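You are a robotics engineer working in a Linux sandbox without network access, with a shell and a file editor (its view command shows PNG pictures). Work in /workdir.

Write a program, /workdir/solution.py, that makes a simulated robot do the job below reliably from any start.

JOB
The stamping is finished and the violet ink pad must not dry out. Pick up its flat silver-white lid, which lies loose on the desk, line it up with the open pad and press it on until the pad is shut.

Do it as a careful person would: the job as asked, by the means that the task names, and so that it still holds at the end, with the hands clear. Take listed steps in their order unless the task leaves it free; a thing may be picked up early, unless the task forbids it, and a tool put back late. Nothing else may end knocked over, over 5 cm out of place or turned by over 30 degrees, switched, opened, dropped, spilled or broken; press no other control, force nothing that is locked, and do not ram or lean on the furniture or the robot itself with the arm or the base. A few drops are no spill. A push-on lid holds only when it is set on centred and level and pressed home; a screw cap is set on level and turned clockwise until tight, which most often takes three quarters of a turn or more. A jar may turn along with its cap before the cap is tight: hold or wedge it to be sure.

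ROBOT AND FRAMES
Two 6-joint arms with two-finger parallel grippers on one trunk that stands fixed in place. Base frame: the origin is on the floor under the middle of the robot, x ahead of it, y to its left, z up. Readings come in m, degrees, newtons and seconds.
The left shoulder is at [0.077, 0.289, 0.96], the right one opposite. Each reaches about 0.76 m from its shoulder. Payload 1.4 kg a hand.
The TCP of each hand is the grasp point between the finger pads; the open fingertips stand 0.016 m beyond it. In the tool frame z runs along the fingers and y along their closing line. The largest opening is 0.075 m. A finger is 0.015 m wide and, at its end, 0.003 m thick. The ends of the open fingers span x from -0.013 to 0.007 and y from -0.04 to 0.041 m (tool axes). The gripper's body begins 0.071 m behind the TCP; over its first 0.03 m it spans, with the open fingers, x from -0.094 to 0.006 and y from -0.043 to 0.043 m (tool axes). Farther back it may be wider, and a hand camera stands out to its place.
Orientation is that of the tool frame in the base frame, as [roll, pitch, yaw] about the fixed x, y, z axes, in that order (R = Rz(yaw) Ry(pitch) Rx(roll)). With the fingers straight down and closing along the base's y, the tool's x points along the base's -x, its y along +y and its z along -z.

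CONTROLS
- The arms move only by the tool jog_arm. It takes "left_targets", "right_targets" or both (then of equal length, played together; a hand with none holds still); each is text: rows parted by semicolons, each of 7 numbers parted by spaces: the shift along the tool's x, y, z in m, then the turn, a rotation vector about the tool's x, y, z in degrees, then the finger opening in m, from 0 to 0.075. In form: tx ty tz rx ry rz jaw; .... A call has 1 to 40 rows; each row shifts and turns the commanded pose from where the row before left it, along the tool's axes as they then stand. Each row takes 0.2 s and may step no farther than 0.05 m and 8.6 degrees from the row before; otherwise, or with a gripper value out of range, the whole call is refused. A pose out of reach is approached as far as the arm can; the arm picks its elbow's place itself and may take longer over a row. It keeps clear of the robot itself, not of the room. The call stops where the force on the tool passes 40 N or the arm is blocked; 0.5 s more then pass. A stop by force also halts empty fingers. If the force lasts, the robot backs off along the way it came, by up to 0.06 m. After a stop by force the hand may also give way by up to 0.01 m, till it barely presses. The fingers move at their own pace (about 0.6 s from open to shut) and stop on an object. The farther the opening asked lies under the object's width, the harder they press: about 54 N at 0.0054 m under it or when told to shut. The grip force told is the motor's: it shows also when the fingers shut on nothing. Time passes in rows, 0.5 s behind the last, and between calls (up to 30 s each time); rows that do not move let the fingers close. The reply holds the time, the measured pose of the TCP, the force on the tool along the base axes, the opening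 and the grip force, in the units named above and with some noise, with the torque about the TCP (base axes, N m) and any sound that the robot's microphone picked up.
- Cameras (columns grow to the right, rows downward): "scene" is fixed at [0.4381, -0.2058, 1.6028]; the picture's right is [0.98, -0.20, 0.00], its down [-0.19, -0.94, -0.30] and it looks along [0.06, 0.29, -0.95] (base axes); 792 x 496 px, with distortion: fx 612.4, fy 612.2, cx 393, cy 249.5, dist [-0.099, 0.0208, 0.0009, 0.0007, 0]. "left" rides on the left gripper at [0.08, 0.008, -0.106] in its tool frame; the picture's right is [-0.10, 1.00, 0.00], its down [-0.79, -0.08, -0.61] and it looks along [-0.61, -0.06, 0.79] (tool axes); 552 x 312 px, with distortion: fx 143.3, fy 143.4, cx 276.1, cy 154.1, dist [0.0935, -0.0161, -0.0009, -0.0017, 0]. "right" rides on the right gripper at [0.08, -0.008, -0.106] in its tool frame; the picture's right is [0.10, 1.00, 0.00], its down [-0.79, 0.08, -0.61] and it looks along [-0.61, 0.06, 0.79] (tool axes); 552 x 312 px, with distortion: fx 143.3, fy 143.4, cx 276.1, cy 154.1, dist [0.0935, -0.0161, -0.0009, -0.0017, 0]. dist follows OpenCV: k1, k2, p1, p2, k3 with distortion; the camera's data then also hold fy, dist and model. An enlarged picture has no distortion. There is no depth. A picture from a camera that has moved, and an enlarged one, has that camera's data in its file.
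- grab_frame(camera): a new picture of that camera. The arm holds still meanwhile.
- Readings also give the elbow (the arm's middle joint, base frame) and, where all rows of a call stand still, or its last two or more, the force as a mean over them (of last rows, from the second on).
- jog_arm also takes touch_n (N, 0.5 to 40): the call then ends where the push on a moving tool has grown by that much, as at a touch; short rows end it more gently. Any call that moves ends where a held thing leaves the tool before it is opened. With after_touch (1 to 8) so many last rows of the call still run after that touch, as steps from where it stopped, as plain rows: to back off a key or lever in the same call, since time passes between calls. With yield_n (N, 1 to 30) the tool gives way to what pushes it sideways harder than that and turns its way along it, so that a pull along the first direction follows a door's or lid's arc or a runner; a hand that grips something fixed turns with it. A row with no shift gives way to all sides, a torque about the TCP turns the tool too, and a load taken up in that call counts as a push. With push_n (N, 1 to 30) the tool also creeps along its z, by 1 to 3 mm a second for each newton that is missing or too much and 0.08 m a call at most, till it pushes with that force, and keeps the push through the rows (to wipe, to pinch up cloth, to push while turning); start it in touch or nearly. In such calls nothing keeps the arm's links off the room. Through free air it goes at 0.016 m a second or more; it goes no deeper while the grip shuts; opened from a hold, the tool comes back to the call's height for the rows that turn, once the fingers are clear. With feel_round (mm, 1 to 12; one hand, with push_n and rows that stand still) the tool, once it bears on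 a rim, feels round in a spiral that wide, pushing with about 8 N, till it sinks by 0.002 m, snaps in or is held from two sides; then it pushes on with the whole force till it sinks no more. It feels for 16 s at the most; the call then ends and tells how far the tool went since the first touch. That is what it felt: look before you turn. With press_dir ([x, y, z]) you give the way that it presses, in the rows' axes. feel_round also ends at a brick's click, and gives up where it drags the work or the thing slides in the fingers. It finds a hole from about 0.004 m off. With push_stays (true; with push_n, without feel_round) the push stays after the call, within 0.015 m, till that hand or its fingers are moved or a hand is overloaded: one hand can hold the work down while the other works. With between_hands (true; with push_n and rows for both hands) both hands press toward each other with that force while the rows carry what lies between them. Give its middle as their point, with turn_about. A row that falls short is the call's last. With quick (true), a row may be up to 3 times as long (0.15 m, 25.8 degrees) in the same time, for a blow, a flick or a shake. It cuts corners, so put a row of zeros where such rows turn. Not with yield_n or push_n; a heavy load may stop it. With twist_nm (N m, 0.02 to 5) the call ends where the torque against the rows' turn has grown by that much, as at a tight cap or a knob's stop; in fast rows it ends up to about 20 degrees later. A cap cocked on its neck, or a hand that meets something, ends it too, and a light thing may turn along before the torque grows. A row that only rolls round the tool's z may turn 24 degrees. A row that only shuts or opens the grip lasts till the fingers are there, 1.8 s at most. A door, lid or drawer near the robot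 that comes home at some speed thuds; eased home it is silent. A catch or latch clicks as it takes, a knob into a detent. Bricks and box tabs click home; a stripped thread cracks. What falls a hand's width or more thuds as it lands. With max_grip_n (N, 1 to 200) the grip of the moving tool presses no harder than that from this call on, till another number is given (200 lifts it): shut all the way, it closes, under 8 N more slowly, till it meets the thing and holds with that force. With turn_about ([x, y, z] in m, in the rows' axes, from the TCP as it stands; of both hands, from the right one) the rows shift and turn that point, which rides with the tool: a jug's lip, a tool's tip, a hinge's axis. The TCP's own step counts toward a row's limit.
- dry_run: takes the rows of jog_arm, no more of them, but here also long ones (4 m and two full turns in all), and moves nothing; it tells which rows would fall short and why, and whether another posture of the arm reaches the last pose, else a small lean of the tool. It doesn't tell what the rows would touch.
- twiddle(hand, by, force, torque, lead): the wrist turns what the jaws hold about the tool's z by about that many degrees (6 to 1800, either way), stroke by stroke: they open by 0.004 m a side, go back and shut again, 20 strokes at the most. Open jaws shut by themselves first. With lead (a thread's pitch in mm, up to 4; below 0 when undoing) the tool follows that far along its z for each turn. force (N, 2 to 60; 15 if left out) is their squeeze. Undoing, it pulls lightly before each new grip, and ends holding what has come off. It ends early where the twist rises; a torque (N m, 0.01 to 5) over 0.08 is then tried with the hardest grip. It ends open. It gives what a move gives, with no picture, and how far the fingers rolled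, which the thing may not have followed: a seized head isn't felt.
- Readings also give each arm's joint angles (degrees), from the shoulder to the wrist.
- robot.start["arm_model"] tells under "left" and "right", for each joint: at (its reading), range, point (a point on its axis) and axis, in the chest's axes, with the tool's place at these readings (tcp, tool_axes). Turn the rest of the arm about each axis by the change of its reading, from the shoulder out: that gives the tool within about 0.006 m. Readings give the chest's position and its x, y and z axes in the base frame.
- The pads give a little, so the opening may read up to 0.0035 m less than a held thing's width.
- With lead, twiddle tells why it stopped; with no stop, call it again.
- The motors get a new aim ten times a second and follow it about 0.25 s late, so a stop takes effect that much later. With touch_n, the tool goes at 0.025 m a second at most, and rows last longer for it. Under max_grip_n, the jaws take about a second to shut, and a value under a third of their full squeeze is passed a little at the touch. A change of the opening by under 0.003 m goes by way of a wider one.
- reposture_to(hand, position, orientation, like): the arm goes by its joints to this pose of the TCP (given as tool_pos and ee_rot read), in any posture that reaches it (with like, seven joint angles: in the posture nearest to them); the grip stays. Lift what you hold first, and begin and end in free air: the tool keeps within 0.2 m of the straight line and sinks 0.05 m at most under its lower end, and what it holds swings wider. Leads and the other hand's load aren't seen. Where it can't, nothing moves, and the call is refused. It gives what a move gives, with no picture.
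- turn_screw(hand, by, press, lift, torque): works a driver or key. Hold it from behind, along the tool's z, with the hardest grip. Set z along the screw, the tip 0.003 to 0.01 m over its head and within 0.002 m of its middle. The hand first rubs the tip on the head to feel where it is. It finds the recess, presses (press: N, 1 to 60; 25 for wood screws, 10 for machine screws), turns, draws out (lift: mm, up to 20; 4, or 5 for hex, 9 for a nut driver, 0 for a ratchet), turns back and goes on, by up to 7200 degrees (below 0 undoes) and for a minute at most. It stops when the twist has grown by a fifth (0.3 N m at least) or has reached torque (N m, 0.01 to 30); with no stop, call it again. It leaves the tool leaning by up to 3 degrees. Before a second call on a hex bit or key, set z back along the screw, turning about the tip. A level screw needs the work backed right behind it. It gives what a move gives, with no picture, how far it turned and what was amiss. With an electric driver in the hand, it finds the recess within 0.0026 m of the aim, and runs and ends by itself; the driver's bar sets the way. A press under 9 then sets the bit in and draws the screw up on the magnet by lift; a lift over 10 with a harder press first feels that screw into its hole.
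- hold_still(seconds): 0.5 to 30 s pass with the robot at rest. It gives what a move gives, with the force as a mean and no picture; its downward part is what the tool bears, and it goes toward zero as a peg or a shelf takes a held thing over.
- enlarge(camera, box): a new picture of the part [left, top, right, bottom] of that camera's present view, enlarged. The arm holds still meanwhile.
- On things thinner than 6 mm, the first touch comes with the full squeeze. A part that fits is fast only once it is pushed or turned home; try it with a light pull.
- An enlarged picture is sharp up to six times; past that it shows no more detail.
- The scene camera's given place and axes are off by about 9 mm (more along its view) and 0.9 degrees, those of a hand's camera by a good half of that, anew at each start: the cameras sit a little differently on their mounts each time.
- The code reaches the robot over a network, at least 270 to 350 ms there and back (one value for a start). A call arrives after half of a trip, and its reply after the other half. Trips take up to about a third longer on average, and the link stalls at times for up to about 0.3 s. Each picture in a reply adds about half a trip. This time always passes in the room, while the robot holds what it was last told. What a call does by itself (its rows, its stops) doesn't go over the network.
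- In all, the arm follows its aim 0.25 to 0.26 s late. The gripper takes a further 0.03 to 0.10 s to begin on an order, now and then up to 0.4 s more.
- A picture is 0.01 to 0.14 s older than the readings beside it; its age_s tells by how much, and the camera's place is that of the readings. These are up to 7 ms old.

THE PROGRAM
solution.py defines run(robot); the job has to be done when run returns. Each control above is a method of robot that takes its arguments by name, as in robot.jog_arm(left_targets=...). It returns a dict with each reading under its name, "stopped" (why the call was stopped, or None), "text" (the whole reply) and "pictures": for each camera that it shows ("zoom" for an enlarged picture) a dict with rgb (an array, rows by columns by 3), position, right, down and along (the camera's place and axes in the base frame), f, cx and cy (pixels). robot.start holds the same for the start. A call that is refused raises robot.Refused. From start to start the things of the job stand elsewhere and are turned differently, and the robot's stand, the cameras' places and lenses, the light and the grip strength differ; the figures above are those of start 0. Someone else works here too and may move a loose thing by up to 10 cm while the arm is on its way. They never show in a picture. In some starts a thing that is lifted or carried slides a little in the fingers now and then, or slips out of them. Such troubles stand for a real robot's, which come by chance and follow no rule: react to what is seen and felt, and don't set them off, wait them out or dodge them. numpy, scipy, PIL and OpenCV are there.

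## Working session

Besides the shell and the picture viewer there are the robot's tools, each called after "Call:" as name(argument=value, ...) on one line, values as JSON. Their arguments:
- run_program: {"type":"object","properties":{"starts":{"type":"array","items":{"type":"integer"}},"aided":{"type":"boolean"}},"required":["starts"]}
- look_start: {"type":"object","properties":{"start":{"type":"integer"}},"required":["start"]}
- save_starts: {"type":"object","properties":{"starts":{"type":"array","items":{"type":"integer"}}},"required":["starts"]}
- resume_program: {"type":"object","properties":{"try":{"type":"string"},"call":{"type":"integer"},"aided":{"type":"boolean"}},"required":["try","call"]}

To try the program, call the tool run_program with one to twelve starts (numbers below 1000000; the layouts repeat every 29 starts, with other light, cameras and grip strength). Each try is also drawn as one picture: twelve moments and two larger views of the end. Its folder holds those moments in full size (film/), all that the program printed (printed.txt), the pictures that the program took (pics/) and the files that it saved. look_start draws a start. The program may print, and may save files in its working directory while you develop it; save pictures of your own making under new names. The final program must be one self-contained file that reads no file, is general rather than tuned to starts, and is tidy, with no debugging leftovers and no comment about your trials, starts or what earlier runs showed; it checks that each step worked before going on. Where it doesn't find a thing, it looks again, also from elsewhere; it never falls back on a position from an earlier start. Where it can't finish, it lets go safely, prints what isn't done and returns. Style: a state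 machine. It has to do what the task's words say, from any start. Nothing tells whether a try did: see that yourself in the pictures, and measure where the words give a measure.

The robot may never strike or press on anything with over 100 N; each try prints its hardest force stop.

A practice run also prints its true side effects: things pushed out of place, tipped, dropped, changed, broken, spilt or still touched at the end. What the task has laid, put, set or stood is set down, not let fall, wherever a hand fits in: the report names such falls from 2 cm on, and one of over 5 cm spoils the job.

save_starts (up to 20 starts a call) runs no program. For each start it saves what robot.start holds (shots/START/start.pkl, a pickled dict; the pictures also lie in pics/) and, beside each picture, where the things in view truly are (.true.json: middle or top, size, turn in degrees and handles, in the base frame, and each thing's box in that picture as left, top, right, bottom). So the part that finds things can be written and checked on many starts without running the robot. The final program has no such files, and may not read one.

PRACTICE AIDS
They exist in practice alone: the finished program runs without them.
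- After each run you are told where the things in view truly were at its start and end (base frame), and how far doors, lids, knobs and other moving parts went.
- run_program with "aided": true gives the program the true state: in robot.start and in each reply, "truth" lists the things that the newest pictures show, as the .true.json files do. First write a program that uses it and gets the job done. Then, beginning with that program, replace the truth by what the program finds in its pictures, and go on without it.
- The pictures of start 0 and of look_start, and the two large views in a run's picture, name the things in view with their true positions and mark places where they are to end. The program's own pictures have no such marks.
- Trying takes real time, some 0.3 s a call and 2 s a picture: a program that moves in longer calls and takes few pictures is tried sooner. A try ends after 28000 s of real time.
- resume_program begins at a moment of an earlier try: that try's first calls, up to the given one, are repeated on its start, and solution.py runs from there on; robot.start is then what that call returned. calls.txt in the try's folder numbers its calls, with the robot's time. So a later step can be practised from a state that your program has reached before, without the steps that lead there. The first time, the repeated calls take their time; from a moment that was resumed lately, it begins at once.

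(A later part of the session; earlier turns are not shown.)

```bash
cd /workdir && cat src/d_kinematics.py src/e_arm.py src/f_plan.py
```

```text
# ---------------------------------------------------------------- kinematics

JOINTS = [0, 1, 3, 4, 5, 6]


def rotation_about(point, axis, angle):
    rotation = turn(axis * angle)
    return pose(rotation, point - rotation @ point)


class Linkage:
    """One arm's joints: a turntable, three parallel hinges, and a wrist whose last two axes cross."""

    def __init__(self, start, side):
        model = start["arm_model"][side]
        chest = pose(np.transpose(start["chest axes"]), start["chest position"])
        self.limits = np.radians(model["range"])[JOINTS]
        self.zero = np.radians(model["at"])[JOINTS]
        self.points = apply(chest, np.array(model["point"])[JOINTS])
        self.axes = unit(np.array(model["axis"])[JOINTS] @ chest[:3, :3].T)
        tool = chest @ pose(np.transpose(model["tool_axes"]), model["tcp"])
        self.tool = pose(Rotation.from_matrix(tool[:3, :3]).as_matrix(), tool[:3, 3])
        square = np.radians([0, 0, 90, 0, 90, 0])
        self.points, self.axes, self.tool = self.chain(square)
        self.zero = square
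        self.wrist = self.points[5] + self.axes[5] * ((self.points[4] - self.points[5]) @ self.axes[5])

    def chain(self, angles):
        """The joints' points and axes and the tool's pose at these angles."""
        moved, points, axes = np.eye(4), [], []
        for point, axis, change in zip(self.points, self.axes, angles - self.zero):
            points.append(apply(moved, point))
            axes.append(moved[:3, :3] @ axis)
            moved = moved @ rotation_about(point, axis, change)
        return np.array(points), np.array(axes), moved @ self.tool

    def pose_at(self, angles):
        return self.chain(angles)[2]

    def angles_for(self, tool):
        """The elbow-up joint angles for a tool pose, and their least room to a limit (below 0: out of reach)."""
        moved = tool @ inverse(self.tool)
        wrist = apply(moved, self.wrist) - self.points[0]
        bearing = np.arctan2(wrist[1], wrist[0])
        pitch, yaw, roll = Rotation.from_matrix(turn([0, 0, -bearing]) @ moved[:3, :3]).as_euler("YZX")
        shoulder, elbow, hinge, cross = (complex(p[2], p[0]) for p in np.r_[self.points[1:4], [self.wrist]] - self.points[0])
        upper, fore = elbow - shoulder, hinge - elbow
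        span = complex(wrist[2], np.hypot(wrist[0], wrist[1])) - (cross - hinge) * np.exp(1j * pitch) - shoulder
        cosine = (abs(span) ** 2 - abs(upper) ** 2 - abs(fore) ** 2) / (2 * abs(upper) * abs(fore))
        bend = np.arccos(np.clip(cosine, -1, 1))
        second = bend - np.angle(fore / upper)
        first = np.angle(span / (upper + fore * np.exp(1j * second)))
        signs = np.sign(self.axes[range(6), [2, 1, 1, 1, 2, 0]])
        angles = self.zero + signs * np.array([bearing, first, second, wrap(pitch - first - second), yaw, roll])
        straightness = bend if cosine < 1 else 1 - cosine
        return angles, min((angles - self.limits[:, 0]).min(), (self.limits[:, 1] - angles).min(), straightness - 12 * DEG)


# ---------------------------------------------------------------- arm

WIDE = 0.075
DOWN = np.array([0, 0, -1.0])
TIP = shift(7 * MM, 0, 16 * MM)
ROW_UNITS = np.array([MM, MM, MM, DEG, DEG, DEG])
SLACK = np.array([1.2, 0, 0, 0, 1.5, 1.2]) * DEG     # more than that of the joints which a descent leaves at rest
PLAY = 4 * MM       # about how far friction lets the hand stand above or below its aim
STIFFNESS = np.array([80, 80, 80, 10, 10, 10])    # of the joints, in N m per radian


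def leaning(tilt, along=0.0, height=0.0):
    """The tool's pose with its fingers leaning toward x and their lowest corner at this place."""
    return pose(turn([0, np.pi - tilt, 0]), (along, 0, height)) @ inverse(TIP)


class Upset(Exception):
    """A move was stopped, or the lid is no longer where the hand had it."""


class Arm:
    """An arm with its hand and camera. It keeps track of the aim, which the soft joints trail."""

    def __init__(self, robot, side):
        self.robot, self.side = robot, side
        self.linkage, self.camera = Linkage(robot.start, side), Camera(robot, side)
        self.snapped = self.calibrated = False
        self._read(robot.start)
        self.aim, self.opening = self.tool, WIDE
        self.trail, self.sense = np.zeros(6), -np.ones(6)
        self.mount = inverse(self.tool) @ self.camera.lens.pose

    def _read(self, reply):
        rotation = Rotation.from_euler("xyz", reply[self.side + "_ee_rot"], degrees=True)
        self.tool = pose(rotation.as_matrix(), reply[self.side + "_tool_pos"])
        self.gap, self.squeeze = reply[self.side + "_finger_gap"], reply[self.side + "_grip_force"]
        self.force = np.array(reply[self.side + "_force"])
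        self.snapped |= "snap" in str(reply.get("heard"))

    def angles(self, tool):
        return self.linkage.angles_for(tool)[0]

    def room(self, tool):
        return self.linkage.angles_for(tool)[1]

    def follow(self, aims, **options):
        """Lead the aim through these poses, a row each. What a row loses by rounding goes into the next."""
        for first in range(0, len(aims), 40):
            aim, rows = self.aim, []
            for target in aims[first:first + 40]:
                row = np.round(offset(aim, target) / ROW_UNITS, 1)
                aim = aim @ step(row * ROW_UNITS)
                rows.append(" ".join(f"{value:.4f}" for value in (*row[:3] * MM, *row[3:], self.opening)))
            reply = self.robot.jog_arm(**{self.side + "_targets": ";".join(rows)}, **options)
            self._read(reply)
            self.aim = self.tool if reply["stopped"] else aim
            if reply["stopped"]:
                raise Upset(reply["stopped"])

    def move(self, *targets, pace=0.025):
        """Go through the targets on straight lines, by at most pace a row."""
        aims = [self.aim]
        for target in targets:
            start, way = aims[-1], offset(aims[-1], target)
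            count = int(max(np.linalg.norm(way[:3]) / pace, np.linalg.norm(way[3:]) / (6 * DEG))) + 1
            aims += [start @ step(way * (i + 1) / count) for i in range(count)]
        self.follow(aims[1:])

    def swing(self, target):
        """Go to the target by turning all joints evenly."""
        start, end = self.angles(self.aim), self.angles(target)
        for count in range(1, 200):
            aims = [self.linkage.pose_at(angles) for angles in np.linspace(start, end, count + 1)]
            ways = np.array([offset(a, b) for a, b in zip(aims, aims[1:])])
            if np.linalg.norm(ways[:, :3], axis=1).max() < 0.03 and np.linalg.norm(ways[:, 3:], axis=1).max() < 6 * DEG:
                break
        self.move(*aims[1:], pace=0.04)

    def settle(self, target, slope=DOWN):
        """Come down a slope on the target with the slack of all joints taken up, and learn how far they trail."""
        angles, above = self.angles(target), self.angles(shift(*slope * -0.024) @ target)
        reverse = (SLACK * self.sense * (angles - above) < -SLACK * 0.15 * DEG)
        self.sense, self.trail = np.where(reverse, -self.sense, self.sense), np.where(reverse, -self.trail, self.trail)
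        aside, halfway = above - self.sense * SLACK, (above + angles) / 2
        way = [above, aside, *np.linspace(aside, halfway, 4), *np.linspace(halfway, angles, 5)[1:]]
        self.move(*(self.linkage.pose_at(stage + self.trail) for stage in way))
        self.trail = np.clip(self.trail + 0.6 * (angles - self.angles(self.tool)), -2 * DEG, 2 * DEG)

    def press(self, direction, force):
        """Push with what the fingers hold, and ease off again.

        Each joint's aim leads by its share of the force, so that the push has no sideways part.
        """
        angles = self.angles(self.aim)
        points, axes, _ = self.linkage.chain(angles)
        lead = np.cross(axes, (self.tool @ TIP)[:3, 3] - points) @ direction / STIFFNESS
        ramp = np.linspace(0, force, 8)
        self.move(*(self.linkage.pose_at(angles + lead * newtons) for newtons in (*ramp[1:], force, *ramp[::-1])))

    def rise(self, height):
        """Go straight up by about this much."""
        self.move(shift(z=self.tool[2, 3] - self.aim[2, 3] + height + 2 * PLAY) @ self.aim, pace=0.008)

    def set_fingers(self, opening, **options):
        """Open or shut the fingers after a descent. The aim eases up meanwhile, or the hand would sink on."""
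        self.opening = opening
        self.follow([shift(z=PLAY) @ self.aim] * 3, **options)

    def look(self, points=None, border=12):
        """A picture from the hand's camera, without the fingers, enlarged round the points if some are given."""
        picture = self._picture(points, border)
        picture.cover(Fingers(self.gap), self.tool, 5)
        return picture

    def _picture(self, points, border):
        mount = self.mount @ self.camera.correction
        self.camera.lens.pose = self.tool @ mount
        picture = self.camera.look(points, border)
        self.tool = picture.pose @ inverse(mount)
        return picture

    def calibrate(self):
        """Find from the open fingers' outline where the camera truly sits."""
        fingers = Fingers(self.gap)
        picture = self._picture(apply(self.tool, np.concatenate(fingers.outlines)), 20)
        fit = picture.fit(fingers, self.tool, spread(5 * MM, 5 * MM, 0.5 * DEG, 0.5 * DEG))
        if fit.support > 0.6:
            self.camera.correction, self.calibrated = inverse(fit.pose @ self.mount) @ picture.pose, True


# ---------------------------------------------------------------- planning

Plan = namedtuple("Plan", "arm grip lid pad")
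GRIP_HEIGHT = 7.5 * MM      # lower fingertips would land on the pad's ledge
END = 47.5 * MM     # from the middle of the lid to the inside of its end walls
SHUT = 4.5 * MM     # how far the shut lid's frame lies above the pad's


def inclined(x, y, z, pitch=0.0):
    """The lid's pose in the pad's frame, shifted by this much at its near wall and with its far end raised."""
    return shift(x - END, y, z) @ pose(turn([0, -pitch, 0])) @ shift(END)


def distance(first, second):
    return np.linalg.norm((first - second)[:2, 3])


def crowding(clutter, place, length, width):
    """From 0 to 1, how surely something else stands on the desk under a rectangle round this place."""
    inside = (abs(apply(inverse(place), clutter)[:, :2]) < [length / 2, width / 2]).all(axis=1)
    return min(inside.sum() / 8, 1)


def room_over(arm, place, grip):
    """The least room that the arm's joints have in working on a part with this grip."""
    return min(arm.room(place @ grip), arm.room(shift(z=0.05) @ place @ grip))


def worth(arm, place, grip, clutter):
    """How well a grip suits a place, by the joints' room and by keeping a low camera off the clutter."""
    room, camera = room_over(arm, place, grip), (grip @ arm.mount)[:3, 3]
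    risk = crowding(clutter, place @ pose(position=camera), 0.1, 0.1) * max(0.1 - camera[2], 0)
    return min(room, 28 * DEG) - 12 * risk if room > 8 * DEG else -np.inf


def choose_plan(arms, lid, pad, clutter):
    """The best arm and grip, and the lid's and the pad's pose as that hand faces them; None if out of reach.

    Leaning fingers reach farther and let the camera see under the lid, but they bring the camera down.
    """
    chosen, best_score = None, -np.inf
    for arm, tilt, along in product(arms, np.arange(15, 45, 3) * DEG, (-5 * MM, -18 * MM, -30 * MM)):
        grip = leaning(tilt, along, GRIP_HEIGHT)
        for start, end in product((lid, lid @ HALF_TURN), (pad, pad @ HALF_TURN)):
            score = (min(worth(arm, place, grip, clutter) for place in (start, end)) + 5 * along
                     - 0.4 * abs(tilt - 30 * DEG) - 0.02 * abs(wrap(heading_of(end) - heading_of(start))))
            if score > best_score:
                chosen, best_score = Plan(arm, grip, start, end), score
    return chosen


def choose_views(arm, pad, grip, clutter):
    """Where to hold the lid, in the pad's frame, so that the camera sees the pad: under it, then beside it."""
    def cost(view):
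        return (crowding(clutter, pad @ view, 0.13, 0.11) + 8 * max(15 * DEG - arm.room(pad @ view @ grip), 0)
                - 4 * view[0, 3])

    groups = [[shift(x, 0, 0.042) for x in (0.012, 0)]]
    groups += [[shift(x, y, 0.046) for x in (0, -0.03, -0.06)] for y in (-0.08, 0.08)]
    above, *beside = (min(group, key=cost) for group in groups)
    return [view for view in (above, *sorted(beside, key=cost)) if arm.room(pad @ view @ grip) > 0]
```

```bash
cd /workdir && cat src/g_job.py
```

```text
# ---------------------------------------------------------------- the job

DESK = level((0.52, 0.0, 0.76), 0)      # where to search; the cameras measure the true height
PARKS = {"left": level((0.19, 0.26, 0.98), -10 * DEG), "right": level((0.19, -0.28, 0.98), 5 * DEG)}
LOOKOUTS = {"left": level((0.47, 0.08, 0.87), -20 * DEG), "right": level((0.47, -0.08, 0.89), 20 * DEG)}
# The lid comes down a slope, a little short and with its near end a little low. So its near wall
# passes the pad's end, and its far wall slides on the pad's ledge until it drops over the other end.
SLOPE = np.array([0.5, 0, -1])
PITCH = 1.5 * DEG
LANDING = np.array([-1.8, 0, 5.4]) * MM     # where the near wall is when the far one meets the ledge
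SEAT = LANDING + SLOPE * 5 * MM
HOVER = inclined(*LANDING - SLOPE * 10 * MM, PITCH)
PRESS_FORCE = 15
MOST_VISITS = 12


class Job:
    """The state machine. Each state is a method that gives the next one.

    lid and pad are the parts' poses as last seen, with x pointing the way the hand faces them.
    """

    def __init__(self, robot):
        self.robot = robot
        self.arms = [Arm(robot, side) for side in PARKS]
        self.overhead = Camera(robot, "scene")
        self.lid = self.pad = self.home = self.grip = None
        self.pad_way = None             # where the pad's own x points: its tray is off its middle
        self.held = None                # the lid's pose in the tool frame, while the hand holds it
        self.clutter = np.zeros((0, 3))
        self.shut = False

    def run(self):
        state, visits = self.survey, Counter()
        while state:
            visits[state.__name__] += 1
            if visits[state.__name__] > MOST_VISITS:
                state = self.withdraw
            try:
                state = state()
            except (Upset, self.robot.Refused):
                state = self.recover if state != self.withdraw else None
        print("The pad is shut." if self.shut else "Not done: the lid could not be pressed home on the pad.")

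    # states

    def survey(self):
        """Find both parts from overhead, else with the hands' cameras."""
        self.park()
        lid = search(self.overhead.look, LID, DESK, 0.28)
        pad = search(past(self.overhead.look, lid and lid.pose), PAD, DESK, 0.28)
        picture = self.overhead.look()
        for arm in self.arms:
            if lid is None or pad is None:
                self.arm = arm
                arm.swing(LOOKOUTS[arm.side] @ leaning(15 * DEG))
                arm.calibrate()
                lid, pad = lid or search(arm.look, LID, DESK, 0.28), pad or search(arm.look, PAD, DESK, 0.28)
                self.park()
        if pad:
            self.pad, self.pad_way = pad.pose, pad.way
        if lid is None or self.pad is None:
            return self.survey
        self.lid, self.pad = (level((*place[:2, 3], DESK[2, 3]), heading_of(place)) for place in (lid.pose, self.pad))
        if self.home is None:
            picture.cover(LID, self.lid, 9)
            picture.cover(PAD, self.pad, 9)
            self.home, self.clutter = self.lid, picture.clutter(DESK, 0.28)
        return self.plan

    def plan(self):
        """Choose the arm and the grip, and bring that hand over the lid."""
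        plan = choose_plan(self.arms, self.lid, self.pad, self.clutter)
        if plan is None:
            return self.withdraw
        self.arm, self.grip, self.lid, self.pad = plan
        self.arm.swing(shift(z=0.11) @ self.lid @ self.grip)
        return self.approach

    def approach(self):
        """Find the lid with the hand's camera. What the overhead camera was off by goes for the pad too."""
        arm = self.arm
        arm.move(shift(z=0.065) @ self.lid @ self.grip)
        arm.calibrate()
        lid = search(arm.look, LID, self.lid, 0.1, support=0.58)
        if lid is None or not arm.calibrated or distance(lid.pose, self.lid) > 0.04:
            return self.recover
        self.pad = shift(*(lid.pose - self.lid)[:3, 3]) @ self.pad
        self.lid = facing(lid.pose, self.lid[:3, 0])
        return self.grasp

    def grasp(self):
        """Come down step by step with a finger on each long side of the lid, grip it and lift it."""
        arm = self.arm
        arm.opening = 0.071
        for height in (0.05, 0.025, 0.002, 0, 0, 0, 0):
            arm.settle(self.lid @ shift(z=height) @ self.grip)
            self.watch_lid()
            miss = (inverse(self.lid) @ arm.tool @ TIP - self.grip @ TIP)[:3, 3]
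            if (abs(miss) < np.array([4, 3, 1.0]) * MM).all():
                break
        arm.set_fingers(0.0, max_grip_n=40)
        self.held = inverse(arm.tool) @ self.lid
        self.watch_lid()
        arm.rise(0.03)
        self.watch_lid()
        return self.carry

    def carry(self):
        """Hold the lid over the pad and find the pad under it. If it isn't there, look from the sides."""
        if not self.well_held():
            return self.put_back
        views = choose_views(self.arm, self.pad, inverse(self.held), self.clutter)
        for view in views:
            self.fly(self.pad @ view)
            self.watch_lid()
            pad = search(past(self.arm.look, self.lid), PAD, self.pad, 0.18, self.pad_way)
            if pad:
                moved = distance(pad.pose, self.pad) > 0.03
                self.pad, self.pad_way = facing(pad.pose, self.pad[:3, 0]), pad.way
                if room_over(self.arm, self.pad, inverse(self.held)) < 0:
                    break
                if moved:
                    return self.carry
                self.fly(self.pad @ views[0])
                return self.align
        return self.put_back

    def align(self):
        """Measure the pad from close by, then hover low over it until the lid is in line."""
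        for doubt in (3, 2):
            pad = self.hover(shift(z=0.027), doubt)
            if pad is None:
                return self.carry
            self.pad = pad
        for _ in range(10):
            pad = self.hover(HOVER, 0.8)
            if pad is None or not self.well_held():
                return self.carry
            if (abs(offset(pad @ HOVER, self.lid)) < np.array([2.0, 0.7, 3.0, 0.7, 0.6, 0.7]) * ROW_UNITS).all():
                break
        self.pad = pad
        return self.seat

    def seat(self):
        """Slide the lid into its place and press until it snaps home."""
        arm = self.arm
        x, _, z = (inverse(self.pad @ shift(-END)) @ self.lid @ shift(-END))[:3, 3]
        back = inverse(self.pad @ inclined(x, 0, z, PITCH)) @ arm.aim
        arm.snapped = False
        way = inclined(*LANDING, PITCH), inclined(*SEAT, PITCH), inclined(*SEAT, -PITCH)
        arm.move(*(self.pad @ place @ back for place in way), pace=0.002)
        if offset(self.pad, arm.tool @ self.held)[2] < SHUT + 6 * MM:
            arm.press(-self.pad[:3, 2], PRESS_FORCE)
        if arm.snapped:
            return self.release
        arm.rise(0.025)
        self.watch_lid()
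        return self.carry

    def release(self):
        """Let go, and see that the lid stays down and level on the pad."""
        self.let_go()
        self.watch_lid()
        way = offset(self.pad, self.lid)
        self.shut = way[2] < SHUT + 4 * MM and np.hypot(*way[3:5]) < 4 * DEG
        return self.withdraw if self.shut else self.survey

    def put_back(self):
        """Lay the lid on the desk again, clear of the pad, to begin afresh."""
        self.lay_down()
        return self.survey

    def recover(self):
        """After something unforeseen: draw back, and begin afresh."""
        if not self.holding():
            self.held, self.arm.opening = None, WIDE
        self.arm.rise(0.02)
        return self.put_back if self.holding() else self.survey

    def withdraw(self):
        if self.holding():
            self.lay_down()
        self.park()

    # steps that the states share

    def holding(self):
        return self.held is not None and 0.054 < self.arm.gap < 0.064

    def well_held(self):
        """Whether the lid sits in the fingers as planned, near enough to set it on."""
        miss = offset(self.grip @ TIP, inverse(self.held) @ TIP)
        x, _, z = (inverse(self.held) @ TIP)[:3, 3]
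        return 5.3 * MM < z < 10 * MM and -38 * MM < x < 5 * MM and np.linalg.norm(miss[3:]) < 8 * DEG

    def park(self):
        for arm in self.arms:
            arm.opening = WIDE
            rise = DESK[2, 3] + 0.13 - arm.aim[2, 3]
            if rise > 0:
                arm.move(shift(z=rise) @ arm.aim)
            arm.swing(PARKS[arm.side] @ leaning(0))

    def fly(self, place):
        """Carry the lid to a place: low, so that it could not fall far, unless something stands in the way."""
        arm, end = self.arm, place @ inverse(self.held)
        start = shift(z=max(end[2, 3] - arm.aim[2, 3], 0)) @ arm.aim
        way = [start @ step(offset(start, end) * share) for share in np.linspace(0, 1, 9)]
        if any(crowding(self.clutter, tool @ self.held, 0.11, 0.08) == 1 for tool in way[1:-1]):
            arm.move(*(shift(z=0.022) @ tool for tool in (start, end)), end, pace=0.015)
        else:
            arm.move(start, end, pace=0.015)

    def hover(self, place, doubt):
        """Hold the lid at a place in the pad's frame and measure both. Gives the pad's pose, if it is still there."""
        self.arm.settle(self.pad @ place @ inverse(self.held), self.pad[:3, :3] @ SLOPE)
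        picture = self.watch_lid(PAD.corners(self.pad))
        picture.cover(LID, self.lid, 2)
        fit = picture.locate(PAD, self.pad, spread(MM, MM, 0.4 * DEG, 0.6 * DEG) * doubt ** 2, self.pad_way)
        return fit.pose if fit.support > 0.35 or fit.count < 8 else None

    def lay_down(self):
        away = unit((self.home - self.pad)[:3, 3] * [1, 1, 0]) * max(0.125 - distance(self.home, self.pad), 0)
        place = facing(shift(*away) @ self.home, self.lid[:3, 0])
        place[2, 3] = self.pad[2, 3]
        self.fly(shift(z=0.035) @ place)
        self.arm.move(shift(z=-0.008) @ place @ inverse(self.held), pace=0.004)
        self.let_go()

    def let_go(self):
        """Open the fingers without leaning on anything, and rise."""
        arm = self.arm
        self.lid, self.held = arm.tool @ self.held, None
        arm.set_fingers(WIDE)
        arm.rise(0.04)

    def watch_lid(self, others=()):
        """Measure the lid anew, held or lying. Gives the picture."""
        arm = self.arm
        if self.held is not None:
            if not self.holding():
                raise Upset("the lid is not in the hand")
            self.lid = arm.tool @ self.held
        picture = arm.look([*LID.corners(self.lid), *others])
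        for doubt in (1, 3):
            fit = picture.locate(LID, self.lid, spread(3 * MM, 3 * MM, 2 * DEG, DEG) * doubt ** 2)
            if fit.support > 0.55:
                self.lid = fit.pose
                self.held = None if self.held is None else inverse(arm.tool) @ self.lid
                return picture
        raise Upset("the lid is not where it was")


def run(robot):
    Job(robot).run()
```

```bash
cd /workdir && cat src/c_vision.py
```

```text
# ---------------------------------------------------------------- vision

Fit = namedtuple("Fit", "pose support count score way", defaults=[None])


def best(fits):
    return max(fits, key=lambda fit: fit.score)


def spread(sideways, height, tilt, yaw):
    """The covariance of a part's pose, in its own axes."""
    return np.diag(np.square([sideways, sideways, height, tilt, tilt, yaw]))


class Picture:
    """A picture with its camera's pose in the base frame. It finds parts by their colour and edges."""

    def __init__(self, data, correction=np.eye(4)):
        axes = Rotation.from_matrix(np.c_[data["right"], data["down"], data["along"]]).as_matrix()
        self.pose = pose(axes, data["position"]) @ correction
        self.focal = np.array([data["f"], data.get("fy", data["f"])])
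        self.centre = np.array([data["cx"], data["cy"]])
        self.distortion = data.get("dist")
        self.rgb = cv2.GaussianBlur(np.asarray(data["rgb"], np.float32), (0, 0), 0.8)
        self.free = np.ones(self.rgb.shape[:2], np.float32)

    def project(self, points):
        local = apply(inverse(self.pose), points)
        flat = np.clip(local[..., :2] / np.maximum(local[..., 2:], MM), -2, 2)
        if self.distortion is not None:
            k1, k2, p1, p2 = self.distortion[:4]
            radius = np.square(flat).sum(axis=-1, keepdims=True)
            flat = (flat * (1 + k1 * radius + k2 * radius ** 2 + 2 * (flat @ [p2, p1])[..., None])
                    + radius * np.array([p2, p1]))
        return self.centre + self.focal * flat

    @staticmethod
    def sample(image, pixels):
        grid = pixels.astype(np.float32).reshape(len(pixels), -1, 2)
        values = cv2.remap(image, grid, None, cv2.INTER_LINEAR, borderMode=cv2.BORDER_CONSTANT)
        return values.reshape(pixels.shape[:-1] + image.shape[2:])

    def cover(self, shape, place, margin):
        """Leave what the shape hides, and a margin in pixels, out of all later searches."""
        for hull in shape.hulls():
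            outline = cv2.convexHull(np.round(self.project(apply(place, hull))).astype(np.int32))
            cv2.fillConvexPoly(self.free, outline, 0.0)
            cv2.polylines(self.free, [outline], True, 0.0, 2 * margin + 1)

    def candidates(self, part, plane, reach, count=3):
        """Poses on a plane, within reach of its origin, where a patch of the part's size and colour lies."""
        cell = 2 * MM
        ticks = np.arange(-reach, reach, cell)
        pixels = self.project(apply(plane, np.stack(np.meshgrid(ticks, ticks, [TOP], indexing="ij"), -1)[:, :, 0]))
        seen = self.sample(self.free, pixels)
        colour = part.colour(self.sample(self.rgb, pixels)) * seen
        x, y = np.meshgrid(*2 * [np.arange(-34, 35) * cell], indexing="ij")
        headings = np.arange(-90, 90, 6) * DEG
        scores = []
        for heading in headings:
            u, v = x * np.cos(heading) + y * np.sin(heading), y * np.cos(heading) - x * np.sin(heading)
            lengthwise, crosswise = abs(u) < 43 * MM, abs(v) < 26 * MM
            zones = [lengthwise & crosswise]
            zones += [crosswise & (abs(s * u - 54 * MM) < 5 * MM) for s in (-1, 1)]
            zones += [lengthwise & (abs(s * v - 37 * MM) < 5 * MM) for s in (-1, 1)]
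            kernels = [(zone / zone.sum()).astype(np.float32) for zone in zones]
            shares = np.array([cv2.filter2D(seen, -1, k, borderType=cv2.BORDER_CONSTANT) for k in kernels])
            means = np.array([cv2.filter2D(colour, -1, k, borderType=cv2.BORDER_CONSTANT) for k in kernels])
            means /= np.maximum(shares, 0.01)
            contrast = np.where(shares[1:] > 0.12, means[0] - means[1:], 0.1)
            scores.append((shares[0] > 0.15) * (np.tanh(contrast / 0.6).mean(axis=0) + 0.5 * contrast.min(axis=0)))
        peak, which = np.max(scores, axis=0), np.argmax(scores, axis=0)
        found = []
        while len(found) < count and peak.max() > 0.25:
            i, j = np.unravel_index(peak.argmax(), peak.shape)
            found.append(plane @ level((ticks[i], ticks[j], 0), headings[which[i, j]]))
            peak[np.hypot(*np.meshgrid(ticks - ticks[i], ticks - ticks[j], indexing="ij")) < 0.04] = 0
        return found

    def violet(self, place):
        """Whether most of what shows of a part's top at this place is violet."""
        pixels = self.project(apply(place, list(product(np.arange(-40, 41, 4) * MM, np.arange(-24, 25, 4) * MM, [TOP]))))
        seen = self.sample(self.free, pixels)
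        return (violetness(self.sample(self.rgb, pixels)) > 0.35) @ seen > 0.6 * seen.sum()

    def clutter(self, plane, reach):
        """Places on the desk where something else than bare wood shows, by its sharp edges."""
        ticks = np.arange(-reach, reach, 2 * MM)
        places = apply(plane, np.stack(np.meshgrid(ticks, ticks, [0.02], indexing="ij"), -1)[:, :, 0])
        pixels = self.project(places)
        shade = np.log(self.sample(self.rgb, pixels) + 12)
        sharp = cv2.morphologyEx(shade, cv2.MORPH_GRADIENT, np.ones((3, 3))).max(axis=2) > 0.26
        dark = np.uint8(shade[..., 0] < np.percentile(shade[..., 0], 70) - 0.9)
        off_desk = cv2.dilate(cv2.erode(dark, np.ones((9, 9))), np.ones((19, 19))) > 0
        return places[sharp & ~off_desk & (self.sample(self.free, pixels) > 0.99)][::4]

    def fit(self, shape, guess, covariance):
        """The pose near the guess at which the shape's edges match the picture's best."""
        return best(self._refine(shape, start, guess, covariance) for start in self._search(shape, guess, covariance))

    def locate(self, part, guess, covariance, way=None):
        """Fit a part whose own x points this way, or either way. Gives the fit faced as the guess is."""
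        fits = []
        for start in (guess, guess @ HALF_TURN) if way is None else [facing(guess, way)]:
            axes = np.kron(np.eye(2), (inverse(guess) @ start)[:3, :3])
            near = start, axes.T @ covariance @ axes
            fits.append(self._fit_pad(*near) if part is PAD else self.fit(part, *near))
        fit = best(fits)
        return fit._replace(pose=facing(fit.pose, guess[:3, 0]), way=fit.pose[:3, 0])

    def _fit_pad(self, guess, covariance):
        """The pad's parallel edges are easily mixed up. So fit its violet outline first, and the rest from there."""
        tinted = copy(self)
        tinted.rgb = cv2.merge(3 * [200 * np.clip(violetness(self.rgb), -0.05, 0.35) + 180])
        outline = tinted.fit(PAD_OUTLINE, guess, covariance)
        outline = best([outline, tinted._refine(PAD_OUTLINE, outline.pose, guess, covariance, (24, 12, 6, 3, 1.5, 1))])
        fit = self._refine(PAD, outline.pose, outline.pose, covariance / 16)
        return Fit(fit.pose, (outline.support + fit.support) / 2, outline.count, outline.score + fit.score)

    def _edges(self, shape, place):
        """The shape's edge points: own coordinates, pixels, normals, weights, and motion along the normals."""
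        points, directions, weights = shape.edges(apply(inverse(place), self.pose[:3, 3]))
        pixels = self.project(apply(place, points))
        tangents = unit(self.project(apply(place, points + 0.1 * MM * directions)) - pixels)
        normals = tangents[:, ::-1] * [-1, 1]
        moved = np.array([self.project(apply(place @ step(1e-5 * axis), points)) for axis in np.eye(6)])
        return points, pixels, normals, weights, ((moved - pixels) * normals).sum(axis=-1).T / 1e-5

    def _responses(self):
        """How surely an edge lies at each pixel, for eight directions of its normal."""
        smooth = cv2.GaussianBlur(self.rgb, (0, 0), 1.0)
        across, down = (cv2.Sobel(smooth, -1, dx, 1 - dx) / 8 for dx in (1, 0))
        brightness = cv2.blur(smooth.mean(axis=2), (7, 7)) + 25
        slopes = [np.linalg.norm(across * np.cos(a) + down * np.sin(a), axis=2) / brightness
                  for a in np.arange(8) * np.pi / 8]
        steepest = np.max(slopes, axis=0) + 1e-6
        return [((s / steepest) ** 6 * s ** 2 / (s ** 2 + 0.04 ** 2) * self.free).astype(np.float32) for s in slopes]

    def _search(self, shape, guess, covariance, count=4):
        """A few good starting poses, from a random search that narrows down step by step."""
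        points, pixels, normals, weights, motion = (column[::2] for column in self._edges(shape, guess))
        weights = weights / max(weights @ self.sample(self.free, pixels), 10)
        sectors = np.round(np.arctan2(normals[:, 1], normals[:, 0]) / (np.pi / 8)).astype(int) % 8
        prior, stiffness = np.linalg.inv(covariance), motion.T @ motion / len(motion)
        responses, random = self._responses(), np.random.default_rng(0)
        tries = random.multivariate_normal(np.zeros(6), covariance, 5000)
        tries[0] = 0
        for blur in (8, 4, 2):
            moved = points @ turn(tries[:, 3:]).transpose(0, 2, 1) + tries[:, None, :3]
            pixels = self.project(apply(guess, moved))
            scores = -0.002 * np.einsum("ni,ij,nj->n", tries, prior, tries)
            for sector in np.unique(sectors):
                wide = cv2.dilate(responses[sector], np.ones((blur + 1, blur + 1), np.uint8))
                wide = cv2.GaussianBlur(wide, (0, 0), blur / 2) + 0.3 * (1 - self.free)
                chosen = sectors == sector
                scores += self.sample(wide, pixels[:, chosen]) @ weights[chosen]
            leaders = tries[np.argsort(-scores)[:100]]
            jitter = np.linalg.inv(stiffness / (0.35 * blur) ** 2 + 2 * prior)
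            tries = np.r_[leaders, np.repeat(leaders, 30, axis=0) + random.multivariate_normal(np.zeros(6), jitter, 3000)]
        starts = []
        for leader in leaders:
            if len(starts) < count and all((leader - s) @ stiffness @ (leader - s) > 4 for s in starts):
                starts.append(leader)
        return [guess @ step(s) for s in starts]

    def _nearest_edges(self, pixels, normals, reach):
        """For each point the distance along its normal to the likeliest edge, its sureness, and whether it shows."""
        distances = np.arange(-2 * reach - 1, 2 * reach + 1.01, 0.25)
        grid = (pixels[:, None, None] + distances[:, None, None] * normals[:, None, None]
                + np.arange(-4, 5)[:, None] * (normals[:, ::-1] * [1, -1])[:, None, None])
        free = self.sample(self.free, grid).min(axis=2) > 0.99
        shown = free[:, abs(distances) < 7].all(axis=1)
        profiles = self.sample(self.rgb, grid).mean(axis=2)
        slopes = np.linalg.norm(profiles[:, 6:] - profiles[:, :-6], axis=2) / 1.5
        slopes /= profiles.mean(axis=(1, 2))[:, None] + 25
        sure = slopes ** 2 / (slopes ** 2 + 0.04 ** 2)
        peaks = (slopes[:, 1:-1] >= slopes[:, :-2]) & (slopes[:, 1:-1] > slopes[:, 2:])
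        sure, distances = sure[:, 1:-1] * peaks * free[:, :-8] * free[:, 8:], distances[4:-4]
        chosen = (sure * np.exp(-0.5 * (distances / reach) ** 2)).argmax(axis=1)
        return distances[chosen], sure[np.arange(len(chosen)), chosen] * shown, shown

    def _refine(self, shape, place, guess, covariance, reaches=(3, 2, 1.5, 1)):
        """Pull the shape's edges onto the picture's."""
        prior = np.linalg.inv(covariance)
        for reach in reaches:
            _, pixels, normals, weights, motion = self._edges(shape, place)
            distances, sure, shown = self._nearest_edges(pixels, normals, reach)
            strayed, change = offset(guess, place), np.zeros(6)
            for _ in range(6):
                misses = distances - motion @ change
                trust = 0.3 * weights * sure / (1 + (misses / (0.6 * reach)) ** 2) ** 2
                change = np.linalg.solve((motion.T * trust) @ motion + prior,
                                         (motion.T * trust) @ distances - prior @ strayed)
            place = place @ step(change)
        matched = weights @ (sure * np.exp(-0.5 * (misses / 0.9) ** 2))
        total = weights @ shown
        strayed = offset(guess, place)
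        return Fit(place, matched / max(total, 1.0), total, matched - 0.3 * total - 0.3 * strayed @ prior @ strayed)


class Camera:
    """One of the robot's cameras. Its lens is an earlier picture, which tells where things will show."""

    def __init__(self, robot, name):
        self.robot, self.name = robot, name
        self.lens, self.correction = Picture(robot.start["pictures"][name]), np.eye(4)

    def look(self, points=None, border=12):
        """A new picture, enlarged round the points if some are given."""
        if points is None:
            return Picture(self.robot.grab_frame(camera=self.name)["pictures"][self.name], self.correction)
        pixels, size = self.lens.project(points), np.array(self.lens.free.shape[::-1])
        low = np.clip(pixels.min(axis=0) - border, 0, size - 40)
        high = np.clip(pixels.max(axis=0) + border, low + 40, size)
        reply = self.robot.enlarge(camera=self.name, box=[int(value) for value in (*low, *high)])
        return Picture(reply["pictures"]["zoom"], self.correction)


def search(look, part, plane, reach, way=None, support=0.68):
    """The fit of a part that lies near the plane, within reach of its origin, or None. look takes the pictures."""
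    def doubt(guess, sideways, yaw):
        depth = np.r_[unit(apply(inverse(guess), whole.pose[:3, 3])) * 12 * MM, 0, 0, 0]
        return spread(sideways, 2 * MM, 2 * DEG, yaw) + np.outer(depth, depth)

    whole = look()
    rough = [whole.locate(part, guess, doubt(guess, 10 * MM, 4 * DEG), way)
             for guess in [plane, *whole.candidates(part, plane, reach)]]
    rough = [fit for fit in rough if whole.violet(fit.pose) == (part is PAD)]
    for guess, *_ in sorted(rough, key=lambda fit: -fit.score)[:3]:
        fit = look(part.corners(guess)).locate(part, guess, doubt(guess, 3 * MM, 3 * DEG), way)
        if fit.support > support and fit.count > 25:
            return fit
    return None


def past(look, lid):
    """A way to take pictures that leaves out what the lid hides, if its pose is given."""
    def covered(points=None):
        picture = look(points)
        if lid is not None:
            picture.cover(LID, lid, 3)
        return picture
    return covered
```

```bash
cd /workdir && cat devlib.py lay.py build.py t41.py
```

```text
# ======== dev ========
import pickle,time,sys
np.set_printoptions(precision=1,suppress=True,linewidth=200)
def six(T): return np.r_[T[:3,3]*1e3,Rotation.from_matrix(T[:3,:3]).as_euler('xyz',degrees=True)].round(1)
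def sixd(v): return np.r_[v[:3]*1e3,np.degrees(v[3:])].round(1)
def fm(v): return '['+' '.join('%.1f'%x for x in v)+']'
def draw(pic,items,s=1.5,txt='',flip=True):
    im=(255*np.clip(pic.rgb[:,:,::-1]/max(150,np.percentile(pic.rgb,99)),0,1)**0.5).astype(np.uint8)
    im[cv2.morphologyEx(pic.free,cv2.MORPH_GRADIENT,np.ones((2,2)))>0]=(0,160,0)
    im=cv2.resize(im,None,fx=s,fy=s,interpolation=cv2.INTER_CUBIC)
    for sh,T,*col in items:
        for u in pic._edges(sh,T)[1]:
            if abs(u).max()<3000: cv2.circle(im,tuple(np.round((u*s+(s-1)/2)*16).astype(int).tolist()),18,col[0] if col else (0,0,255),-1,cv2.LINE_AA,4)
    if flip: im=im[::-1,::-1].copy()
    cv2.putText(im,txt,(5,50),0,0.8,(0,255,255),2)
    return im
class D: n=0;job=None;state='';truth=None;log=[];out=open('log.txt','w',buffering=1);time=0;states=[];pic=None;items=[]
def say(*a): print(*a,file=D.out)
def tr():
    return ' '.join('%s(%d %d %d y%d t%d)'%(t['name'][:3],*np.round(np.array(t['centre'])*1e3),t['yaw']+90,t['tilt']) for t in (D.truth or []) if 'violet' in t['name'])
_locate=Picture.locate
def _llocate(self,shape,guess,*a,**k):
    f=_locate(self,shape,guess,*a,**k)
    if self.distortion is not None: return f
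    if D.pic is not self: D.n+=1;D.pic=self;D.items=[]
    D.items.append((shape,facing(f.pose,f.way),(0,255,255) if shape is PAD else (0,0,255)))
    cv2.imwrite('d%03d.jpg'%D.n,draw(self,D.items,txt='%d %s'%(D.n,D.state)),[1,80])
    j=D.job;x=''
    if shape is LID and j.grip is not None: x='tip '+fm(six(inverse(f.pose)@j.arm.tool@TIP)[[0,1,2,4]])
    if shape is PAD and j.held is not None: x='WALL '+fm(sixd(offset(f.pose@shift(-END),j.lid@shift(-END))))+' T'+fm(rel()[0])
    say('  ',D.n,shape.name,fm(six(f.pose)),'s%.2f n%d'%(f.support,f.count),x,tr() if j.held is None else '')
    return f
Picture.locate=_llocate
_cal=Arm.calibrate
def _lcal(self):
    _cal(self);say('   CAL',self.calibrated,fm(six(self.camera.correction)))
Arm.calibrate=_lcal
class Spy:
    def __init__(s,r): s.r=r;s.start=r.start;s.Refused=r.Refused
    def __getattr__(s,k):
        def call(**kw):
            try: o=getattr(s.r,k)(**kw)
            except s.r.Refused as e: say('   REFUSED',k,e);print('REFUSED',e);raise
            if o.get('truth'): D.truth=o['truth']
            D.time=o.get('time',D.time)
            if o.get('heard'): say('   HEARD',k,o['heard']);D.states.append('<%s>'%o['heard'])
            if o.get('stopped'): say('   STOPPED',o['stopped']);D.states.append('<stop:%s>'%o['stopped'][:60])
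            return o
        return call
def _wrap(name):
    f=getattr(Job,name)
    def g(self):
        D.state=name;say(name.upper(),'t=%.0f'%D.time);D.states.append(name)
        try: r=f(self)
        except Upset as e: say('   UPSET',e);D.states.append('<%s>'%str(e)[:30]);raise
        if name=='plan' and self.grip is not None:
            t='%s tilt %.0f along %.0f head %.0f'%(self.arm.side,six(self.grip@TIP)[4],six(self.grip@TIP)[0],heading_of(self.pad)/DEG);say('   PLAN',t);D.states.append('(%s)'%t)
        return r
    g.__name__=name;setattr(Job,name,g)
for _n in 'survey plan fetch approach grasp carry align seat release press inspect put_back recover withdraw'.split():
    if hasattr(Job,_n): _wrap(_n)
def rel():
    T={t['name']:t for t in D.truth or []}
    try: p=T['violet ink pad'];q=T['lid of the violet ink pad']
    except KeyError: return np.full(4,np.nan),np.full(2,np.nan)
    h=np.radians(p['yaw']+90);P=facing(level(p['centre'],h)@shift(y=-0.0023),D.job.pad[:3,0])
    return np.r_[apply(inverse(P),q['centre'])*1e3,q['tilt']],np.array(p['centre'][:2])*1e3
D.row=[]
def note(t):
    j=D.job;r,p=rel()
    D.row.append(t+fm(sixd(offset(j.pad,j.arm.tool@j.held))[[0,1,2,3,4,5] if t=='hov' else [0,1,2,4]])+' T'+fm(r)+' F%.0f p%.0f'%(j.arm.force[2],np.linalg.norm(p-D.p0)))
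_press=Arm.press
def _lpress(self,*a):
    note('down');_press(self,*a);note('SNAP' if self.snapped else 'fail')
Arm.press=_lpress
_seat=Job.seat
def seat(self):
    D.p0=rel()[1];D.row=['tip%.1f'%six(inverse(self.held)@TIP)[2]];note('hov')
    try: return _seat(self)
    finally: say('TRIAL',' | '.join(D.row))
Job.seat=seat
def run(robot):
    D.job=Job(Spy(robot))
    try: D.job.run()
    finally: print(' '.join(D.states).replace('carry align seat','CAS').replace('approach grasp','AG').replace('survey plan','SP'),'t=%.0f'%D.time)
import pickle,json,numpy as np
from core import *
np.set_printoptions(precision=1,suppress=True,linewidth=200)
class R:
    def __init__(s,st): s.start=st
def load(n):
    st=pickle.load(open(f'shots/{n}/start.pkl','rb'));T={}
    for c in ('scene','left','right'):
        j=json.load(open(f'shots/{n}/pics/000_{c}.true.json'))
        for t in (j if isinstance(j,list) else j['things']): T[t['name']]=t
    def P(t): return level((*t['centre'][:2],0.76),np.radians(t['yaw']+90))
    lid=P(T['lid of the violet ink pad']) if 'lid of the violet ink pad' in T else None
    pad=P(T['violet ink pad']) if 'violet ink pad' in T else None
    cl=[]
    if lid is not None:
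        for dx,dy in ((.023,-.203),(.058,-.195),(.091,-.189)):
            for a in np.arange(0,6.28,.3): cl.append([lid[0,3]+dx+.014*np.cos(a),lid[1,3]+dy+.014*np.sin(a),.78])
    return st,[Arm(R(st),s) for s in ('left','right')],lid,pad,np.array(cl)
import glob,sys
src=''.join(open(f).read() for f in sorted(glob.glob('src/*.py')))
open('core.py','w').write(src)
extra=''.join(open(f).read() for f in sys.argv[1:])
open('solution.py','w').write(src+extra)
from lay import *
import core
for n in range(29):
    st,arms,lid,pad,cl=load(n)
    if pad is None or lid is None: print(n,'?');continue
    out=[]
    for m in (0,0.012):
        def room_over(arm,place,grip):
            o=unit((place[:3,3]-arm.linkage.points[0])*[1,1,0])*m
            return min(arm.room(place@grip),arm.room(shift(*o+[0,0,0.05+m])@place@grip))
        core.room_over=room_over
        p=choose_plan(arms,lid,pad,cl)
        if p is None: out.append('none');continue
        g=p.grip@TIP
        out.append('%5s t%2.0f a%3.0f h%4.0f room %2.0f %2.0f'%(p.arm.side,180-np.degrees(abs(offset(np.eye(4),g)[4])),g[0,3]*1e3,np.degrees(heading_of(p.pad)),np.degrees(room_over(p.arm,p.lid,p.grip)),np.degrees(room_over(p.arm,p.pad,p.grip))))
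    print(n,(lid[:2,3]*1e3).round(),(pad[:2,3]*1e3).round(),' | '.join(out))
```

```bash
cd /workdir && cp -r src mine/src_before_edits && ls && ls runs 2>/dev/null | tail -30; find . -name log.txt | sort | tail -16
```

```text
build.py
bundle.py
calib.py
core.py
devlib.py
dv.py
ev.py
kin.py
lay.py
mine
mont.py
o0.txt
o1.txt
ortho.py
pics
probe.py
probe2.py
probe3.py
probe4.py
runs
shots
solution.py
src
start0
summ.py
t1.py
t10.py
t11.py
t12.py
t13.py
t14.py
t15.py
t16.py
t17.py
t18.py
t19.py
t2.py
t20.py
t21.py
t22.py
t3.py
t30.py
t31.py
t32.py
t33.py
t4.py
t40.py
t41.py
t42.py
t43.py
t44.py
t45.py
t46.py
t47.py
t48.py
t49.py
t5.py
t6.py
t7.py
t8.py
t9.py
tile.py
015_start8
016_start13
016_start15
016_start21
016_start22
016_start27
016_start39
016_start4
016_start8
017_start13
017_start22
017_start27
017_start39
017_start4
017_start8
018_start1
018_start11
018_start12
018_start14
018_start16
018_start17
018_start2
018_start4
018_start5
018_start6
018_start7
018_start9
019_start14
019_start17
020_start0
./runs/017_start4/log.txt
./runs/017_start8/log.txt
./runs/018_start1/log.txt
./runs/018_start11/log.txt
./runs/018_start12/log.txt
./runs/018_start14/log.txt
./runs/018_start16/log.txt
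./runs/018_start17/log.txt
./runs/018_start2/log.txt
./runs/018_start4/log.txt
./runs/018_start5/log.txt
./runs/018_start6/log.txt
./runs/018_start7/log.txt
./runs/018_start9/log.txt
./runs/019_start14/log.txt
./runs/019_start17/log.txt
```

```bash
cd /workdir && python3 - <<'E'
import glob,re,numpy as np
for f in sorted(glob.glob('runs/01[678]_start*/log.txt')):
    L=open(f).read().split('\n')
    lids=[(i,l) for i,l in enumerate(L) if re.match(r'\s+\d+ lid',l)]
    ia=[i for i,l in enumerate(L) if l.startswith('APPROACH')]
    if not ia: continue
    v=lambda l: np.array([float(x) for x in l.split('[')[1].split(']')[0].split()])
    o=[v(l) for i,l in lids if i<ia[0]][-1]
    ig=[i for i,l in enumerate(L) if l.startswith('GRASP')][0]
    h=[v(l) for i,l in lids if i<ig][-1]
    pads=[(i,l) for i,l in enumerate(L) if re.match(r'\s+\d+ pad',l)]
    po=[v(l) for i,l in pads if i<ia[0]][-1]
    ise=[i for i,l in enumerate(L) if l.startswith('SEAT')]
    ph=[v(l) for i,l in pads if i<ise[0]][-1] if ise else po*np.nan
    print(f[5:-8],(h-o)[:2].round(),round(h[2]-760),(ph-po)[:2].round(),round(ph[2]-760) if ise else '',[l.strip() for l in L if 'PLAN ' in l and 'tilt' in l][0])
E
```

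```text
016_start13 [  0. -16.] 3 [nan nan]  PLAN left tilt 30 along -5 head -77
016_start15 [ 5. -8.] 5 [nan nan]  PLAN left tilt 30 along -5 head -105
016_start21 [-2.  5.] 0 [nan nan]  PLAN right tilt 36 along -30 head 14
016_start22 [-11.  19.] -5 [nan nan]  PLAN left tilt 42 along -30 head 11
016_start27 [-8. -4.] 1 [nan nan]  PLAN left tilt 21 along -5 head 4
016_start39 [-3. 17.] 1 [nan nan]  PLAN right tilt 30 along -5 head 5
016_start4 [14.  2.] -3 [nan nan]  PLAN right tilt 18 along -5 head 68
016_start8 [ 10. -11.] 2 [nan nan]  PLAN left tilt 30 along -5 head -30
017_start13 [  0. -16.] 3 [ -7. -17.] 2 PLAN left tilt 30 along -5 head -77
017_start22 [-11.  18.] -5 [-10.  18.] 0 PLAN left tilt 42 along -30 head 11
017_start27 [-8. -4.] 1 [-15.  -6.] 4 PLAN left tilt 21 along -5 head 4
017_start39 [-2. 16.] 1 [-1. 16.] -1 PLAN right tilt 30 along -5 head 5
017_start4 [14.  2.] -2 [106.  18.] -5 PLAN right tilt 18 along -5 head 68
017_start8 [ 10. -11.] 2 [ 10. -12.] 3 PLAN left tilt 30 along -5 head -30
018_start1 [-8. 14.] -8 [-2. 15.] -6 PLAN left tilt 30 along -5 head -30
018_start11 [  1. -10.] -6 [ 6. -7.] -3 PLAN left tilt 30 along -5 head -13
018_start12 [-23.  -7.] -7 [-91. -27.] -3 PLAN left tilt 33 along -5 head -17
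018_start14 [14. 14.] 6 [13. 11.] 2 PLAN right tilt 27 along -5 head 40
018_start16 [ 3. -4.] 0 [ 4. -2.] 3 PLAN left tilt 30 along -5 head -11
018_start17 [ 2. 23.] 14 [ 9. 12.] 10 PLAN right tilt 36 along -5 head 2
018_start2 [-16.   4.] -1 [-21.   5.] 2 PLAN left tilt 30 along -5 head -2
018_start4 [14.  2.] -4 [13.  9.] -2 PLAN right tilt 18 along -5 head 68
018_start5 [12. -4.] -5 [14. -2.] -4 PLAN right tilt 30 along -5 head 5
018_start6 [-1. 20.] -3 [-2. 20.] -1 PLAN left tilt 39 along -5 head -15
018_start7 [-14.   4.] -7 [nan nan]  PLAN left tilt 30 along -5 head -62
018_start9 [-7. -2.] 3 [-9. -8.] 1 PLAN left tilt 30 along -5 head -42
```

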